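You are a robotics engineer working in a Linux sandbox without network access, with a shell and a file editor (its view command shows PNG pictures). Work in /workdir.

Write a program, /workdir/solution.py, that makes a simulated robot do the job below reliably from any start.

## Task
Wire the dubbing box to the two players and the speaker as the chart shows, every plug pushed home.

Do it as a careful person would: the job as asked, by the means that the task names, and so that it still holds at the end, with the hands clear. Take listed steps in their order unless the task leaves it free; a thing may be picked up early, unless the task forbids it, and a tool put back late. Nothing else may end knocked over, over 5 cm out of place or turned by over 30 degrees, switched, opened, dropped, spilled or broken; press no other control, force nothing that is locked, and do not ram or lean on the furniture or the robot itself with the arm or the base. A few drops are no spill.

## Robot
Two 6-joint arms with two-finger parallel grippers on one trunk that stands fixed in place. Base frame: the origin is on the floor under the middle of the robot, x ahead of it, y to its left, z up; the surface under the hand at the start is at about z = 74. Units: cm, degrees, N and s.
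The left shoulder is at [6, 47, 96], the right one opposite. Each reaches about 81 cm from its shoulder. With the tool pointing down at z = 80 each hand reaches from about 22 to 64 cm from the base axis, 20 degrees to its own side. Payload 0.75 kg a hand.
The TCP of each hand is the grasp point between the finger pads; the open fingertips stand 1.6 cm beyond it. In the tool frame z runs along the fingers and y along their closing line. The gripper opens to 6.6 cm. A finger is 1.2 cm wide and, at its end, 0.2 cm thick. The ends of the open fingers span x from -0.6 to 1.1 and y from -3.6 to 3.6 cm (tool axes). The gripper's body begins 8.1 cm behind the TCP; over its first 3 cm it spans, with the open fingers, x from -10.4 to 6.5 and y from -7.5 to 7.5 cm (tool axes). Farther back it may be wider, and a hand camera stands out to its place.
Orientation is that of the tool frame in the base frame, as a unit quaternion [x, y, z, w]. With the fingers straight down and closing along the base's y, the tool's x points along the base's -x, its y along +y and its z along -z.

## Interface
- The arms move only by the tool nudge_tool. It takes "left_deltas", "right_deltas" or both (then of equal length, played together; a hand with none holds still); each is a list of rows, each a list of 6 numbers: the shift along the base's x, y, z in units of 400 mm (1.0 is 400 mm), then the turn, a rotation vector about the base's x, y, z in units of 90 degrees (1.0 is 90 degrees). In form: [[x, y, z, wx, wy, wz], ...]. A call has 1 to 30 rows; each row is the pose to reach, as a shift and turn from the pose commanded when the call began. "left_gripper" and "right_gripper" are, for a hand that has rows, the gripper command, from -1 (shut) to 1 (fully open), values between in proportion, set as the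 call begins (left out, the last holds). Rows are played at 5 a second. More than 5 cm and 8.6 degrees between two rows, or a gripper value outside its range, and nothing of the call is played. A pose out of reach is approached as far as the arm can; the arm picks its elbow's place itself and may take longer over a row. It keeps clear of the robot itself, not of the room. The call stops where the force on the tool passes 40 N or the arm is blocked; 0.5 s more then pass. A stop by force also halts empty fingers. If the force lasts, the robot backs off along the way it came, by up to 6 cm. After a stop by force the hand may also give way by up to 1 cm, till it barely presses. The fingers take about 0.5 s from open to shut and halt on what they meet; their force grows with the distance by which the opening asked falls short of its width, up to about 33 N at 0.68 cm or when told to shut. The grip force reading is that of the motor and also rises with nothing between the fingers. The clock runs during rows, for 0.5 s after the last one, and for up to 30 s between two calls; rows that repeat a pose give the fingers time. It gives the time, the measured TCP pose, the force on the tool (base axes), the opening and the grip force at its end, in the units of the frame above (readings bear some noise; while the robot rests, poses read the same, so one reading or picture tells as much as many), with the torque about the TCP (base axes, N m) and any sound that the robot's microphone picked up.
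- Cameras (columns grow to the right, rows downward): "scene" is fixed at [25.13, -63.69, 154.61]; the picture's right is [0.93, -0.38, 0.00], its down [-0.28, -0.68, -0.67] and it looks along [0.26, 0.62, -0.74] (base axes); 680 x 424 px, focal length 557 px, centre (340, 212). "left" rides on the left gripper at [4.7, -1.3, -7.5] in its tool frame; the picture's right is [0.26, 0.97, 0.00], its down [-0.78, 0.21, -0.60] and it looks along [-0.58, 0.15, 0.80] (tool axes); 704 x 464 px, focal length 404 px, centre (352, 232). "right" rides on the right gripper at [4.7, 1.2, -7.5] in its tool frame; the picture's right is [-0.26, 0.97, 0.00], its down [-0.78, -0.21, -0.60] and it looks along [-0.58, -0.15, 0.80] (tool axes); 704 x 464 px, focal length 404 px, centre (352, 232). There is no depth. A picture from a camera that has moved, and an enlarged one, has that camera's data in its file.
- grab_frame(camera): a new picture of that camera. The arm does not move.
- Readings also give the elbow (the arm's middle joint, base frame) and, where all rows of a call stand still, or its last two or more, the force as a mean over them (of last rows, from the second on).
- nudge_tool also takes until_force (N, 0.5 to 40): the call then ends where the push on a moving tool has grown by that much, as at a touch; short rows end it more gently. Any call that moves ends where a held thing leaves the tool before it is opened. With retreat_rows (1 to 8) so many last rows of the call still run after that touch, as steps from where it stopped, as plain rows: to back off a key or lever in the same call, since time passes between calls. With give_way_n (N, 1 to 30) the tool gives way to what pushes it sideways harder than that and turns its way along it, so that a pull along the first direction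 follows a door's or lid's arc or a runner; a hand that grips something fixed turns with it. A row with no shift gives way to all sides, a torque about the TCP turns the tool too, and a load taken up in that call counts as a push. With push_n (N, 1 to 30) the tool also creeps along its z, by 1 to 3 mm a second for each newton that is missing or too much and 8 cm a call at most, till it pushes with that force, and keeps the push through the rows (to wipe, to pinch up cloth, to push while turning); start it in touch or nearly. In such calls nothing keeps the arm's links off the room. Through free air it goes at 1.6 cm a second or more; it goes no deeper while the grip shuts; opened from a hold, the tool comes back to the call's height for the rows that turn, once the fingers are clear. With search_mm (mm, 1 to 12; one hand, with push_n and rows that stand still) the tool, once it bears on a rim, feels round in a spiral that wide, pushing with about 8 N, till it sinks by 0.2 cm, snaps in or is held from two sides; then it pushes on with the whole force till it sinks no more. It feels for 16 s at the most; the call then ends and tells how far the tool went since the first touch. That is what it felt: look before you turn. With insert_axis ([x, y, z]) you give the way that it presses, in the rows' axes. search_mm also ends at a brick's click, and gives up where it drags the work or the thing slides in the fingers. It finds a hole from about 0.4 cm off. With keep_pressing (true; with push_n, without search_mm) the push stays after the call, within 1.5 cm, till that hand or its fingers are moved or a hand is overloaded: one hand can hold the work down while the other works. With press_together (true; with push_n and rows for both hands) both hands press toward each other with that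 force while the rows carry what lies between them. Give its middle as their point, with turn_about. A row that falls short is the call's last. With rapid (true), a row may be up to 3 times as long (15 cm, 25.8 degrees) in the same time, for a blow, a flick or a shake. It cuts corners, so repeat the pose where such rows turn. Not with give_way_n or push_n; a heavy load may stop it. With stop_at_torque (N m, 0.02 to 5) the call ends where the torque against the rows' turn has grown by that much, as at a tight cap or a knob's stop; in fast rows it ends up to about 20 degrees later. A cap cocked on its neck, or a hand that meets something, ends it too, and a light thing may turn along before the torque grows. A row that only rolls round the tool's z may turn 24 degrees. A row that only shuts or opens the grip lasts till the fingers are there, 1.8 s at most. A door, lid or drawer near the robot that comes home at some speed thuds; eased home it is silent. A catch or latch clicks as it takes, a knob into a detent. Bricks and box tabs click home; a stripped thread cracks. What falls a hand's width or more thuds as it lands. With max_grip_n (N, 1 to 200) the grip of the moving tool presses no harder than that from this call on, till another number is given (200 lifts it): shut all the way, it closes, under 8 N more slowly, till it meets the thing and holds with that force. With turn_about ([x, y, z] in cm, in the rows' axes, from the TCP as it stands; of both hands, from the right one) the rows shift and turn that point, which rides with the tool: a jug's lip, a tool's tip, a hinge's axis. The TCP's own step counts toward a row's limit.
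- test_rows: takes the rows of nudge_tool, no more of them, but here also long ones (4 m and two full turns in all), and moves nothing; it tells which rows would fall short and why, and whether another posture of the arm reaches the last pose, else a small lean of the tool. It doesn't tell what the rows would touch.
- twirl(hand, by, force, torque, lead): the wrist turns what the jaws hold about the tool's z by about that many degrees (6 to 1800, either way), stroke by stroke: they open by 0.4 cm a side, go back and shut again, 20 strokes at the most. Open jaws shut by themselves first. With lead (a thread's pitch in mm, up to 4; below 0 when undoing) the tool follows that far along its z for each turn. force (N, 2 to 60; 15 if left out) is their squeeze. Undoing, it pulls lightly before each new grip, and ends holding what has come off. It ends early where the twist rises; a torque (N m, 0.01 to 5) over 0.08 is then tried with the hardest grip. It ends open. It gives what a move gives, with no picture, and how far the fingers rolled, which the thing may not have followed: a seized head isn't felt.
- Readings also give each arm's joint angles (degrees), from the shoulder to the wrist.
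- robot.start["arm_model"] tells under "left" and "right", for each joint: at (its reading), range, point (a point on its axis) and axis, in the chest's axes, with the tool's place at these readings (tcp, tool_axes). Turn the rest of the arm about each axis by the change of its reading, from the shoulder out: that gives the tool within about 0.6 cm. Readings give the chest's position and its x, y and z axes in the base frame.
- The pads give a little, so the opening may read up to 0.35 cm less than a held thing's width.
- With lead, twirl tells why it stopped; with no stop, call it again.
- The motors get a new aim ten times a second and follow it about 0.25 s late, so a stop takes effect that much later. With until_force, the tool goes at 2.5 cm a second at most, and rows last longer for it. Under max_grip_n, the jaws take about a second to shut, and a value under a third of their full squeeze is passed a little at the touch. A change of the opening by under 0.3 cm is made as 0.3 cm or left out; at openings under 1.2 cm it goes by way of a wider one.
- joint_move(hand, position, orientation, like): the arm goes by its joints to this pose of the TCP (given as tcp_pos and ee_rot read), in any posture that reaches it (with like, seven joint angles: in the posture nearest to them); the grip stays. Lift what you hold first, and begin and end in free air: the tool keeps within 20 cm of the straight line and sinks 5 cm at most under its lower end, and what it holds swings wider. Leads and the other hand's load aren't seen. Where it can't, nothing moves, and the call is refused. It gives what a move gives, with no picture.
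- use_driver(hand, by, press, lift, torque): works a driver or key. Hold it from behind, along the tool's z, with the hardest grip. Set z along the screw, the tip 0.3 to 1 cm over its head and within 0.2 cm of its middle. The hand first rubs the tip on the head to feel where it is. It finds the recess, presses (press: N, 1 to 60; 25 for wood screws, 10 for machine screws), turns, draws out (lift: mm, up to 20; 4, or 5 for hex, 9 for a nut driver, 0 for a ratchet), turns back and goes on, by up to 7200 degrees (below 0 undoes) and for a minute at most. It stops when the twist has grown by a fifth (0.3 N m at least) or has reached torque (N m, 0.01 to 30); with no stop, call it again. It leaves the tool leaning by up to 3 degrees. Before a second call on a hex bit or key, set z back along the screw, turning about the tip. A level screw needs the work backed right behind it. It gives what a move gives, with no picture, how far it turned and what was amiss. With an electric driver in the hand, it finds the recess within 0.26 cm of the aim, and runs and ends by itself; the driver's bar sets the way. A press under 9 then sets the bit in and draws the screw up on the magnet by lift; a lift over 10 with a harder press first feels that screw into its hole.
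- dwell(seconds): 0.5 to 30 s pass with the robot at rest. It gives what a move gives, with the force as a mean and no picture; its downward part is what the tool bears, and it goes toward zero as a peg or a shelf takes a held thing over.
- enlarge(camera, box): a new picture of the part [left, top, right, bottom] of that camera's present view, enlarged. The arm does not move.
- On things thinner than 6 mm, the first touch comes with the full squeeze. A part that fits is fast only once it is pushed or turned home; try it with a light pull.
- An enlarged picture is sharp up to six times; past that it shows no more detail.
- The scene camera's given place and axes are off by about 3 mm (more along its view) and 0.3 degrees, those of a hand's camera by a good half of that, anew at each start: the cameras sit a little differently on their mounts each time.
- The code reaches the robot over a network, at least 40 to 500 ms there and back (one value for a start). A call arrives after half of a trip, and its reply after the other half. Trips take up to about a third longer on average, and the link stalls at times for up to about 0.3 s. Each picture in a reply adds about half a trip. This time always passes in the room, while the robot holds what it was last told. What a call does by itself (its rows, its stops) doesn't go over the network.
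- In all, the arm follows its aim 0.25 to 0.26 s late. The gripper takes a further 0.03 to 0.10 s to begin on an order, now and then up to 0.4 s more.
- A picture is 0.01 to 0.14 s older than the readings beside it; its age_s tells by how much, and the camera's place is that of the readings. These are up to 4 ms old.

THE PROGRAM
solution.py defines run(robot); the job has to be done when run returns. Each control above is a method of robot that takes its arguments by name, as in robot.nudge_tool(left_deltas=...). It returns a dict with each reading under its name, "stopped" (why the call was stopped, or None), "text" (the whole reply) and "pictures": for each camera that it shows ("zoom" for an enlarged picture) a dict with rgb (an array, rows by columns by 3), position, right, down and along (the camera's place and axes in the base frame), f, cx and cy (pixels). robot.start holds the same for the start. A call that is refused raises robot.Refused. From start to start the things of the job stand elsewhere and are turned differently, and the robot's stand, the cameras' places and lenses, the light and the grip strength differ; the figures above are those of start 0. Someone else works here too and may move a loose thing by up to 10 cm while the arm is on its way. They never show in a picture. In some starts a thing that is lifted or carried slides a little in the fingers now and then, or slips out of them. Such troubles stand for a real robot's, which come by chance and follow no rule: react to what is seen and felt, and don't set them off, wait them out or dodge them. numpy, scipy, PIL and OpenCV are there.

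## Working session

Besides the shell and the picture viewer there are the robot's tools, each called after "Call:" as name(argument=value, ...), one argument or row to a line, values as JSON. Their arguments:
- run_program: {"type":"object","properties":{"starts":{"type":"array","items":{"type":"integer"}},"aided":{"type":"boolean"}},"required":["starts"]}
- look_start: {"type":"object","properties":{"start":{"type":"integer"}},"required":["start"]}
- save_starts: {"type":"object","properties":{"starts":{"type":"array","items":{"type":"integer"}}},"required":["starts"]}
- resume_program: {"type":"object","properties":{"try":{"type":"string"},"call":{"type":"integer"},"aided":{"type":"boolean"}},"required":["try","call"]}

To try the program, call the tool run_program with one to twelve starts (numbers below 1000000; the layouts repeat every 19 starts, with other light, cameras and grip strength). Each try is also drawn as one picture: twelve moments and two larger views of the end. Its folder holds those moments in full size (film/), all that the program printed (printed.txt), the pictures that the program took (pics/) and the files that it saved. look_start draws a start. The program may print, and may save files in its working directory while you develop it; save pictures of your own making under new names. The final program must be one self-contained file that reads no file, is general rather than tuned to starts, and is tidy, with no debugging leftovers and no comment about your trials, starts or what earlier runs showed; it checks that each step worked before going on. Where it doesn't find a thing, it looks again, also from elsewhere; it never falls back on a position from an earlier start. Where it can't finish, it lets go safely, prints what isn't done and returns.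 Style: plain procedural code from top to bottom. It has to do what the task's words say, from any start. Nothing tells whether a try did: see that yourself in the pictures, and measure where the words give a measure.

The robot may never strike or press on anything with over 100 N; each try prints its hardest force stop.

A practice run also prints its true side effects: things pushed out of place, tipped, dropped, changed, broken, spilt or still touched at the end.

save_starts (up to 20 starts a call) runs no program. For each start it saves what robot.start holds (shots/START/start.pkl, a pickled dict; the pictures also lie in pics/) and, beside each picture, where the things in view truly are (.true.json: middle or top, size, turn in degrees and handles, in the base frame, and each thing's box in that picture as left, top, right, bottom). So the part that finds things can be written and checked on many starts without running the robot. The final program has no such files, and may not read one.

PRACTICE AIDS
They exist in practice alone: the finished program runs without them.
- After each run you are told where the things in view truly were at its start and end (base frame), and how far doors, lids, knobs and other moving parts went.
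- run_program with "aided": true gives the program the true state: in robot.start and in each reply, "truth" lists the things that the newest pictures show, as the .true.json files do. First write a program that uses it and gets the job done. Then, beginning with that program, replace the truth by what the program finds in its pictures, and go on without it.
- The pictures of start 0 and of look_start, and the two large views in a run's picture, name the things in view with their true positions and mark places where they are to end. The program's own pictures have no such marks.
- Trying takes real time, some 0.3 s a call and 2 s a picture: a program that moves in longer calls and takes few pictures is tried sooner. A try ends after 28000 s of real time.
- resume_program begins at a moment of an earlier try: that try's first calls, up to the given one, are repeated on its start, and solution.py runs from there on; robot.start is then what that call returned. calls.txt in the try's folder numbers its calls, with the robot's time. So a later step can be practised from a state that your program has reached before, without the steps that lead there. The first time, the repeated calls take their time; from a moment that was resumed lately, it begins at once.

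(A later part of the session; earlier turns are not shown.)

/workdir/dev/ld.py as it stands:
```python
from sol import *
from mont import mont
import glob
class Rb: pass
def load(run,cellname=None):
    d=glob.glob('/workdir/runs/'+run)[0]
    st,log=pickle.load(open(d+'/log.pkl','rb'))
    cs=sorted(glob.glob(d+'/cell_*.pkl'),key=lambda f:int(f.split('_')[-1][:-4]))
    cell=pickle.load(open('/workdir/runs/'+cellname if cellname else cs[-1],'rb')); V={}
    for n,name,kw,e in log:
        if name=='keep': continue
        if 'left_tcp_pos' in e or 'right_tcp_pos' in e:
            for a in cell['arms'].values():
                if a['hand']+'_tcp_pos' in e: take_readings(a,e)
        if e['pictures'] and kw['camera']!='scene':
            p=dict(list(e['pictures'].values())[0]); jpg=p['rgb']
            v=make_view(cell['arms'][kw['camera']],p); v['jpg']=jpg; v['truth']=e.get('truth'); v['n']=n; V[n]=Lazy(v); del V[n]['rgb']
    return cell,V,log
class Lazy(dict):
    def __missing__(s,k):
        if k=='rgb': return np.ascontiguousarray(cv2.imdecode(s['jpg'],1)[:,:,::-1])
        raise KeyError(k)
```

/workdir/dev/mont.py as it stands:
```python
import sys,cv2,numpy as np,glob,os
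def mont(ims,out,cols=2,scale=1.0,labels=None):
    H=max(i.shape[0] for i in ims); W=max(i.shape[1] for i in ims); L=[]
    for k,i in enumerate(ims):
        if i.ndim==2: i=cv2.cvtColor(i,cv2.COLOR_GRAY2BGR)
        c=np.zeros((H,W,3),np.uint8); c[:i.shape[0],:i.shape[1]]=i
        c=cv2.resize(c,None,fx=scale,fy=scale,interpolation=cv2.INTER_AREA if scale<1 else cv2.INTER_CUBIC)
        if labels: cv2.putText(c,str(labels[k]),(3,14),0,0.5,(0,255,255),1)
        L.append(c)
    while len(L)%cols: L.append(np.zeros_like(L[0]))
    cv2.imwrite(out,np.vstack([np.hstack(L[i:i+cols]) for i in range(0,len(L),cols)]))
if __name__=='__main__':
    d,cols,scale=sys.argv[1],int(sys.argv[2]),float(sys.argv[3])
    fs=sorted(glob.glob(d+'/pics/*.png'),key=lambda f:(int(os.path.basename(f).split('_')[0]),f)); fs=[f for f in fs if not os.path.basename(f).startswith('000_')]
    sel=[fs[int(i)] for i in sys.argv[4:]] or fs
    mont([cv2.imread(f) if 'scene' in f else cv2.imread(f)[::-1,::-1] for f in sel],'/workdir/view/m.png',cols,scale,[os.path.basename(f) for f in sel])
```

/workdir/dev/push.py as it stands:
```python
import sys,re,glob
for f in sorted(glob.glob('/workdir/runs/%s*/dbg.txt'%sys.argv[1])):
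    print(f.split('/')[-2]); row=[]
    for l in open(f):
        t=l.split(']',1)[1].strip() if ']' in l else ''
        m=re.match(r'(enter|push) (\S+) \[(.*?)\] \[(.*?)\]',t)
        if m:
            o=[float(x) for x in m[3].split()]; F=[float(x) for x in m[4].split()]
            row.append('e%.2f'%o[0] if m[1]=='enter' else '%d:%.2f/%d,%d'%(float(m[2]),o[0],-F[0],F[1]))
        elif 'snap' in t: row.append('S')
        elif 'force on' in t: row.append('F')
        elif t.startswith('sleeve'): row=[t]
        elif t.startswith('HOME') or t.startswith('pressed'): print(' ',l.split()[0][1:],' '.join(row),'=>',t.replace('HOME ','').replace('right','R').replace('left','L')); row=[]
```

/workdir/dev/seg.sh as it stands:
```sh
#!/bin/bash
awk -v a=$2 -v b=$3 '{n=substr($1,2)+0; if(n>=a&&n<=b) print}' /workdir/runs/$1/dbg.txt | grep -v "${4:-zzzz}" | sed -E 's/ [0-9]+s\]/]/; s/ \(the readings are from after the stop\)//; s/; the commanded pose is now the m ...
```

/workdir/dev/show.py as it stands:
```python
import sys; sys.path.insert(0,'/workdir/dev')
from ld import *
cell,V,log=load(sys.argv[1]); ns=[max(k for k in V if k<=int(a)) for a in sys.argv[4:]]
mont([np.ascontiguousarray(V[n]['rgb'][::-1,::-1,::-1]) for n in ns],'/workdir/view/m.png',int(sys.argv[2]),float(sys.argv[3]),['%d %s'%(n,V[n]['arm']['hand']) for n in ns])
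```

```bash
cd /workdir
cat > dev/brief.py <<'E'
import sys,re,glob
for f in sorted(glob.glob('/workdir/runs/%s*/dbg.txt'%sys.argv[1])):
    o=[]
    for l in open(f):
        if 'Error' in l: o.append(l.strip())
        if not l.startswith('['): continue
        n=l.split()[0][1:]; t=l.split(']',1)[1].strip(); w=t.split()
        if t.startswith('PLAN'): o.append('| %s %s %s%s %s'%(n,w[1][:3],w[2][0].upper(),'' if w[3]=='direct' else '>'+w[4][0].upper(),w[-1][:4]))
        elif t.startswith('HOME'): o.append('in%s'%w[3]+('(%s)'%w[4] if w[4]!='0' else '')+('*' if w[5]=='True' else ''))
        elif t.startswith('pressed'): o.append('s*' if w[1]=='True' else 's-')
        elif 'force on' in t: o.append('F'+n)
        elif 'left the tool' in t: o.append('left'+n)
        elif t.startswith('!!') and 'snap' not in t: o.append(n+t[:70])
        elif t.startswith('bad grip'): o.append('bad'+w[-1])
        elif t.startswith('LOST'): o.append('LOST')
        elif t.startswith('lay at'): o.append('lay')
        elif t.startswith("can't"): o.append('cant')
        elif t.startswith('cord grip'): o.append('tow'+w[-1][0])
        elif t.startswith('tow') and 'inf' in t: o.append('notow')
        elif t.startswith('followed'): o.append('follow')
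        elif t.startswith('UNIT'): o.append(n+':'+t)
        elif t.startswith('found') and int(w[2])>3: o.append('look%s@%s'%(w[2],n))
        elif t.startswith('close') and w[2]=='[]': o.append('mirage'+n)
        elif t.startswith('collar') and float(re.search(r'\] (\S+) roll',t)[1])<0.33: o.append('nocollar'+n)
        elif t.startswith('held') and float(re.search(r'match (\S+)',t)[1])<0.6: o.append('noheld'+n)
        elif t.startswith('inspect') and float(re.search(r'match (\S+)',t)[1])<0.6: o.append('unseen'+n)
        elif t.startswith('survey') and w[1]!='True': o.append('SURVEY')
        elif t.startswith('ROUND'): o.append('|| ROUND%s(%d)'%(n,t.count(' in ')))
        elif t.startswith('END'): o.append(l.split(']')[0][1:]+' '+t[:80])
    print(f.split('/')[-2],' '.join(o))
E
python3 dev/brief.py 016
```

```text
016_start0 | 61 red R 2.44 in3 | 101 red R>L -4.9 lay | 119 red L 1.21 in2 | 162 whi R 2.2 in4(3) | 239 whi R>L -0.3 lay | 255 whi L 2.01 in1(1) | 307 yel R 1.14 cant lay F315 | 325 yel R 1.09 nocollar336 nocollar341 nocollar346 348:UNIT 2 moved [-0.75 -1.49] 3.63 in8(3)* | 371 yel R 3.3 in9(1) | 425 blu L>R -4.9 F429 bad2.26 | 434 blu L>R -0.2 lay | 452 blu R 2.09 in7* | 489 blu L>R -4.9 lay | 508 blu R 4.68 in10 mirage554 look6@566 | 569 ora R 6.3 in6(1)* look4@621 | 623 ora R 2.52 in11* | 661 gre L 1.87 in0 | 700 gre L>R -4.8 lay | 716 gre R 1.76 in5(1) || ROUND763(7) F773 F774 F775 || ROUND816(8) unseen827 unseen829 || ROUND878(8) unseen889 unseen891 || ROUND940(8) unseen951 unseen953 1003 1819s END ['red lead in tape RIGHT', 'red lead in port 1', 'white lead in tape LEFT', 
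016_start13 | 53 red R 1.46 in3* | 85 red R 1.62 in2 | 126 whi R 2.32 in4 | 172 whi R 5.0 in1(1) | 227 yel R 2.65 bad2.28 | 238 yel R 11.4 bad2.28 | 249 yel R 19.0 towT | 262 yel R 1.27 lay F271 | 279 yel R 1.53 nocollar290 nocollar295 nocollar300 nocollar305 nocollar310 nocollar315 nocollar320 lay | 332 yel R 1.25 nocollar343 nocollar348 nocollar353 nocollar358 nocollar363 365:UNIT 2 moved [-0.06 -0.98] -1.02 in8(5)* | 389 yel R 4.61 in9* | 428 blu L>R -4.9 lay | 446 blu L>R -3.8 lay | 462 blu R 1.36 in7 | 508 blu R 2.2 in10 | 553 ora L>R -4.9 lay | 570 ora L>R -4.6 lay | 587 ora R 1.28 in6(1) | 639 ora R 2.83 in11 | 685 gre L 5.11 in0 | 731 gre L>R 6.04 lay | 750 gre R 1.29 in5 || ROUND786(9) F796 F797 || ROUND852(9) unseen863 unseen865 || ROUND920(9) unseen931 unseen933 || ROUND988(9) unseen999 unseen1001 1057 1571s END ['red lead in tape RIGHT', 'white lead in tape LEFT', 'white lead in port 2'
016_start6 | 45 red R 1.66 in3* | 76 red R 1.8 in2 | 116 whi R 1.52 in4 | 161 whi R 3.9 F196 F197 in1(1) | 213 yel R 1.16 in8 | 268 yel R 1.41 in9 | 314 blu L>R -4.3 lay | 332 blu L>R -4.3 lay | 348 blu R 1.77 in7* | 390 blu R 2.74 in10* | 424 ora L>R -4.9 lay | 444 ora R 2.18 in6 | 484 ora R 2.15 in11(2) | 556 gre L 1.63 in0 | 607 gre R 3.26 in5 || ROUND648(9) || ROUND728(9) || ROUND808(9) || ROUND881(9) 962 1179s END ['red lead in tape RIGHT', 'white lead in tape LEFT', 'white lead in port 2'
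016_start8 | 53 red R 1.5 in3 | 98 red R 1.43 in2 | 145 whi R 1.67 in4 | 189 whi R 6.22 in1 | 229 yel R 1.43 in8 | 270 yel R 2.03 in9 | 317 blu L>R -4.8 lay | 336 blu L>R -4.3 lay | 354 blu R 2.09 in7 | 399 blu R 2.36 in10 | 445 ora L>R -4.9 lay | 462 ora L>R -4.9 lay | 479 ora R 2.45 in6 | 524 ora R 2.23 in11(1) | 585 gre L 4.32 in0 | 625 gre L>R 1.83 lay | 642 gre R 1.3 in5 || ROUND677(11) || ROUND769(11) || ROUND863(11) || ROUND955(11) 1048 1274s END ['red lead in tape RIGHT', 'red lead in port 1', 'white lead in tape LEFT', 
```

```bash
cd /workdir; W=170 dev/seg.sh 016_start0 305 349 "hover|clutter"; echo; W=170 dev/seg.sh 016_start13 225 301 "hover|clutter"; python3 dev/show.py 016_start13 4 0.45 227 229 262 269 290 292 365 368
```

```text
[307]   close 0.0 [([48.42, -5., 74.84] 61, 1.0)] [[48.4, -4.7, 74.7], [51.6, -6.6, 74.7]]
[307]  PLAN yellow right direct port 6 [25. 0. 0.] 1.14
[307]   clutter [0.16 0.23 0.05 0.28]
[309]   pick refit [0.04 0.02 -0.06] h 0.45 pitch 0.04 1.0 1.0
[311]   down [-0.14 -0.13 -0.18] 0.22 [-6. -5.4 4.5]
[314]   held [0.34 -0.1 1.15] lean 26.77 skew 0.01 match 1.0 open 1.16
[314]   can't plug inf True
[314]   lay at [36.62 -26. 74.99] [-90. 0.] cost 1.94
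[315]    !! right ['stopped in row 27 (right hand): FORCE at 40 N'] [38.83 -20.27 83.85]
[323]  found yellow 2 [([42.3, -19., 74.9] -106, 1.0), ([49.5, -7.1, 75.1] 41, 0.81)] [[42.5, -18.8, 74.7], [49.6, -6.9, 74.7]]
[325]   close 0.0 [([42.24, -18.92, 74.94] -102, 1.0)] [[42.5, -18.8, 74.7], [49.6, -6.9, 74.7]]
[325]  PLAN yellow right direct port 6 [25. 0. 0.] 1.09
[325]   clutter [0. 0. 0. 0.]
[327]   pick refit [-0.03 -0.05 -0.14] h 0.46 pitch 0.01 1.0 1.0
[329]   down [-0.22 -0.01 -0.] 0.09 [0.4 -0.7 8.]
[332]   held [0.09 -0.11 1.09] lean 26.9 skew -0.0 match 1.0 open 1.16
[335]   held [0.11 -0.1 1.06] lean 26.86 skew -0.01 match 1.0 open 1.16
[336]   collar port 6 [-1.38 -0.26 0.65] 0.06 roll 0.0 cost 1.47 [38. 50. 80. -31. 32. 62.]
[340]   held [0.1 -0.1 1.07] lean 26.83 skew -0.0 match 1.0 open 1.16
[341]   collar port 6 [-0.72 -0.06 0.97] 0.06 roll 0.0 cost 1.59 [39. 49. 82. -32. 32. 64.]
[345]   held [0.11 -0.1 1.06] lean 26.9 skew -0.0 match 1.0 open 1.16
[346]   collar port 6 [0.34 -0.76 -0.13] 0.11 roll 0.0 cost 1.56 [38. 48. 84. -33. 31. 64.]
[348]   UNIT 2 moved [-0.75 -1.49] 3.63

[225]  found yellow 2 [([30.5, -11.6, 74.6] 157, 0.89), ([31.4, -13.3, 74.4] 165, 0.86), ([37.8, -15.2, 74.6] -20, 0.61)] [[31.2, -13.2, 74.7], [30.4, -11.5, 74.8]]
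[227]   close 0.0 [([30.45, -11.61, 74.81] 156, 0.88), ([31.27, -13.35, 74.7] 165, 0.81)] [[31.2, -13.2, 74.7], [30.4, -11.5, 74.8]]
[227]  PLAN yellow right direct port 6 [25. 0. 0.] 2.65
[227]   clutter [0.39 0.49 0.26 0.5]
[229]   pick refit [-0.02 -0.01 -0.01] h 0.63 pitch 0.1 0.91 0.94
[231]   down [-0.64 -0.37 -0.48] 0.74 [-6.1 -3.8 11.5]
[231]   bad grip 2.28
[236]  found yellow 2 [([30.7, -11.4, 74.5] 153, 0.9), ([31.6, -13.3, 74.4] 162, 0.79)] [[31.4, -13.2, 74.7], [30.5, -11.3, 74.8]]
[238]   close 0.0 [([30.57, -11.39, 74.74] 152, 0.87), ([31.39, -13.23, 74.6] 164, 0.8)] [[31.4, -13.2, 74.7], [30.5, -11.3, 74.8]]
[238]  PLAN yellow right direct port 6 [25. 0. 0.] 11.4
[238]   clutter [0.78 0.77 0.81 0.69]
[240]   pick refit [0.01 -0.02 0.05] h 0.48 pitch -0.04 0.97 0.88
[242]   down [-0.12 -0.49 -0.94] 0.91 [-1.8 -3.3 10.8]
[242]   bad grip 2.28
[247]  found yellow 2 [([30.7, -11.4, 74.5] 154, 0.87), ([31.6, -13.3, 74.4] 165, 0.8)] [[31.4, -13.1, 74.7], [30.6, -11.3, 74.9]]
[249]   close 0.0 [([30.6, -11.36, 74.82] 154, 0.88), ([31.45, -13.16, 74.63] 165, 0.84)] [[31.4, -13.1, 74.7], [30.6, -11.3, 74.9]]
[249]  PLAN yellow right direct port 6 [25. 0. 0.] 19.0
[251]   tow 33 (np.float64(0.46719789505004883), 2)
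[251]   pull 0.72 [35.84 -14.25 74.46] [1.56 -8.86 0.]
[254]   down [-0.1 0.09 -0.1] 0.1 [-3.8 -4. 4.7]
[255]   cord grip [-0.01 -0.05 0.09] 0.36 [-3.56 -3.25 6.16] True
[260]  found yellow 1 [([33.4, -23.3, 74.6] -162, 1.0), ([35.7, -16.4, 74.6] 101, 1.0)] [[33.3, -23.2, 74.8], [35.7, -16.2, 74.7]]
[262]   close 0.0 [([35.68, -16.36, 74.62] 102, 1.0)] [[33.3, -23.2, 74.8], [35.7, -16.2, 74.7]]
[262]  PLAN yellow right direct port 6 [25. 0. 0.] 1.27
[262]   clutter [0.29 0.28 0.3 0.26]
[264]   pick refit [-0.02 0.01 -0.05] h 0.41 pitch 0.01 1.0 1.0
[266]   down [-0.03 0.02 -0.09] 0.1 [-5.1 -4.9 6.7]
[269]   held [-0.06 0.09 1.32] lean 25.62 skew 0.0 match 0.92 open 1.16
[270]   lay at [31.17 -30. 74.81] [-90. 0.] cost 2.34
[271]    !! right ['stopped in row 13 (right hand): FORCE at 40 N'] [37.07 -24.43 82.77]
[277]  found yellow 1 [([34., -30.4, 74.5] -124, 1.0), ([36.2, -25.2, 74.4] -24, 0.95)] [[34.0, -30.2, 74.8], [36.0, -25.0, 75.1]]
[279]   close 0.0 [([36.06, -25.17, 74.78] -24, 0.97), ([33.89, -30.42, 74.67] -124, 0.75)] [[34.0, -30.2, 74.8], [36.0, -25.0, 75.1]]
[279]  PLAN yellow right direct port 6 [25. 0. 0.] 1.53
[279]   clutter [0.09 0.07 0.18 0.07]
[281]   pick refit [-0.05 0.05 0.18] h 0.79 pitch -0.32 0.91 0.94
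[283]   down [0.02 0.04 -0.05] 0.04 [-2.4 -1.7 3.3]
[286]   held [-0.08 0.07 1.14] lean 25.96 skew -0.0 match 0.88 open 1.16
[289]   held [-0.08 0.08 1.12] lean 25.94 skew -0.0 match 0.92 open 1.16
[290]   collar port 6 [0.13 -0.52 -0.17] 0.08 roll -10.0 cost 0.87 [35. 40. 101. -46. 31. 71.]
[294]   held [-0.08 0.07 1.13] lean 25.84 skew -0.0 match 0.92 open 1.16
[295]   collar port 6 [0.28 -0.89 -0.2] 0.09 roll -10.0 cost 0.91 [36. 40. 102. -48. 31. 74.]
[299]   held [-0.08 0.08 1.12] lean 26.01 skew 0.0 match 0.92 open 1.16
[300]   collar port 6 [-0.07 -0.83 -0.04] 0.13 roll -10.0 cost 0.88 [34. 38. 104. -49. 30. 74.]
```

View /workdir/view/m.png

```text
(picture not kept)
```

```bash
cd /workdir
cat > dev/calls.py <<'E'
import sys; sys.path.insert(0,'/workdir/dev')
from sol import *
st,log=pickle.load(open('/workdir/runs/%s/log.pkl'%sys.argv[1],'rb'))
for n,name,kw,e in log:
    if int(sys.argv[2])<=n<=int(sys.argv[3]) and name=='nudge_tool':
        h='left' if 'left_deltas' in kw else 'right'; r=np.array(kw[h+'_deltas']); print(n,h[0],len(r),(r[-1]*[40,40,40,90,90,90]).round(1),e[h+'_tcp_pos'],'F',e[h+'_force'],'o',e[h+'_opening'],np.array(e[h+'_joint angles']).round().astype(int))
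E
python3 dev/calls.py 016_start13 265 274; python3 dev/calls.py 016_start0 310 319; python3 - <<'E'
import sys; sys.path.insert(0,'/workdir/dev')
from ld import *
ims=[];labs=[]
for run,ns in (('016_start13',(264,269,277)),('016_start0',(309,314,321))):
    cell,V,log=load(run)
    for n in ns:
        n=max(k for k in V if k<=n); ims.append(np.ascontiguousarray(V[n]['rgb'][::-1,::-1,::-1])); labs.append(run+' %d'%n)
mont(ims,'/workdir/view/m.png',3,0.62,labs)
E
```

```text
265 r 3 [-0.6  0.3 -1.4 -0.2  0.4  0.8] [35.8, -16.94, 77.2] F [0.9, 0.0, 2.7] o 2.28 [  35   30    0  113   44   34 -105]
266 r 5 [ 0.3  0.3 -1.2  0.3 -0.5  0.4] [35.72, -16.82, 75.84] F [-5.1, -4.9, 6.7] o 2.28 [  35   32    0  113   45   34 -107]
267 r 2 [0. 0. 0. 0. 0. 0.] [35.77, -16.76, 75.85] F [-1.5, -1.7, 5.9] o 1.16 [  35   32    0  113   45   33 -107]
268 r 6 [ 0.5 -1.1  4.7  0.4 -0.5 -0.7] [36.05, -17.55, 79.86] F [4.9, 4.7, -5.6] o 1.16 [  34   26    0  113   40   38 -101]
270 r 28 [   8.3  -10.     0.3   -2.2   -3.6 -102.3] [43.63, -23.76, 81.55] F [-1.2, 14.3, 1.8] o 1.19 [ 40  22   0 116 -42  28  68]
271 r 19 [-12.5  -5.4  -3.2   4.8  -1.1 -94.4] [37.03, -24.07, 82.92] F [-2.1, 3.6, 0.6] o 1.17 [ 44  17   0 117 -24  42 114]
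272 r 4 [-3.   0.1  0.3  0.4 -0.3  0.2] [34.67, -23.46, 83.32] F [9.9, 14.3, -3.7] o 1.17 [ 48  14   0 121 -25  40 118]
273 r 11 [ 0.3  0.4 -7.2 -0.9  1.  -0.2] [34.87, -23.33, 76.64] F [1.0, 4.5, 5.3] o 1.17 [ 48  25   0 121 -32  32 127]
274 r 2 [0. 0. 0. 0. 0. 0.] [34.82, -23.15, 76.63] F [-0.5, 1.5, 0.4] o 2.28 [ 48  25   0 121 -31  32 127]
310 r 3 [-0.2  1.1 -2.9 -0.1  0.3  0.8] [47.76, -4.47, 76.86] F [-7.1, -5.7, 2.9] o 2.26 [ 43  48   0  77  15  30 -34]
311 r 4 [-0.   0.  -1.3  0.  -0.1  0.2] [47.9, -4.36, 75.98] F [-6.0, -5.4, 4.5] o 2.26 [ 43  49   0  77  15  28 -35]
312 r 2 [0. 0. 0. 0. 0. 0.] [47.89, -4.25, 75.93] F [-3.3, -3.8, 4.8] o 1.16 [ 43  49   0  77  16  28 -36]
313 r 6 [ 0.2 -1.1  5.3  1.  -0.9 -0.8] [47.45, -4.93, 79.83] F [8.9, 8.1, -5.6] o 1.16 [ 43  43   0  80  15  30 -35]
315 r 30 [ -10.5  -19.6   -1.7    7.6   -0.2 -150.2] [39.18, -19.41, 83.91] F [-3.4, -4.2, -0.1] o 0.0 [ 48  29   0  95 -19  63 127]
316 r 4 [-2.4  0.1  0.4  0.6 -0.3  0.1] [37.08, -19.1, 83.93] F [6.6, 6.5, -2.9] o 0.0 [ 50  26   0  99 -19  62 129]
317 r 12 [-0.1  0.2 -8.4 -0.7  0.9  0.4] [36.85, -18.92, 76.33] F [-2.2, -3.2, 2.7] o 0.0 [ 50  36   0 100 -21  52 133]
318 r 2 [0. 0. 0. 0. 0. 0.] [36.83, -18.94, 76.22] F [-3.6, -5.6, 2.8] o 2.29 [ 50  36   0 100 -21  52 133]
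319 r 6 [-0.1  1.1  4.8  1.2 -1.1  0.1] [36.6, -18.25, 80.03] F [0.3, -0.4, -5.4] o 2.29 [ 51  32   0  99 -20  57 132]
```

View /workdir/view/m.png

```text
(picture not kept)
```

```bash
cd /workdir && wc -l src/*.py && ls
```

```text
   53 src/dbg.py
  266 src/p1_arm.py
  263 src/p2_sockets.py
  155 src/p3_room.py
  296 src/p4_plugs.py
  125 src/p5_a_planning.py
   90 src/p5_b_searching.py
  122 src/p5_c_handling.py
  184 src/p6_plugging.py
  135 src/p7_job.py
 1689 total
build.py
dev
pics
runs
shots
solution.py
src
src_v1
start0
view
```

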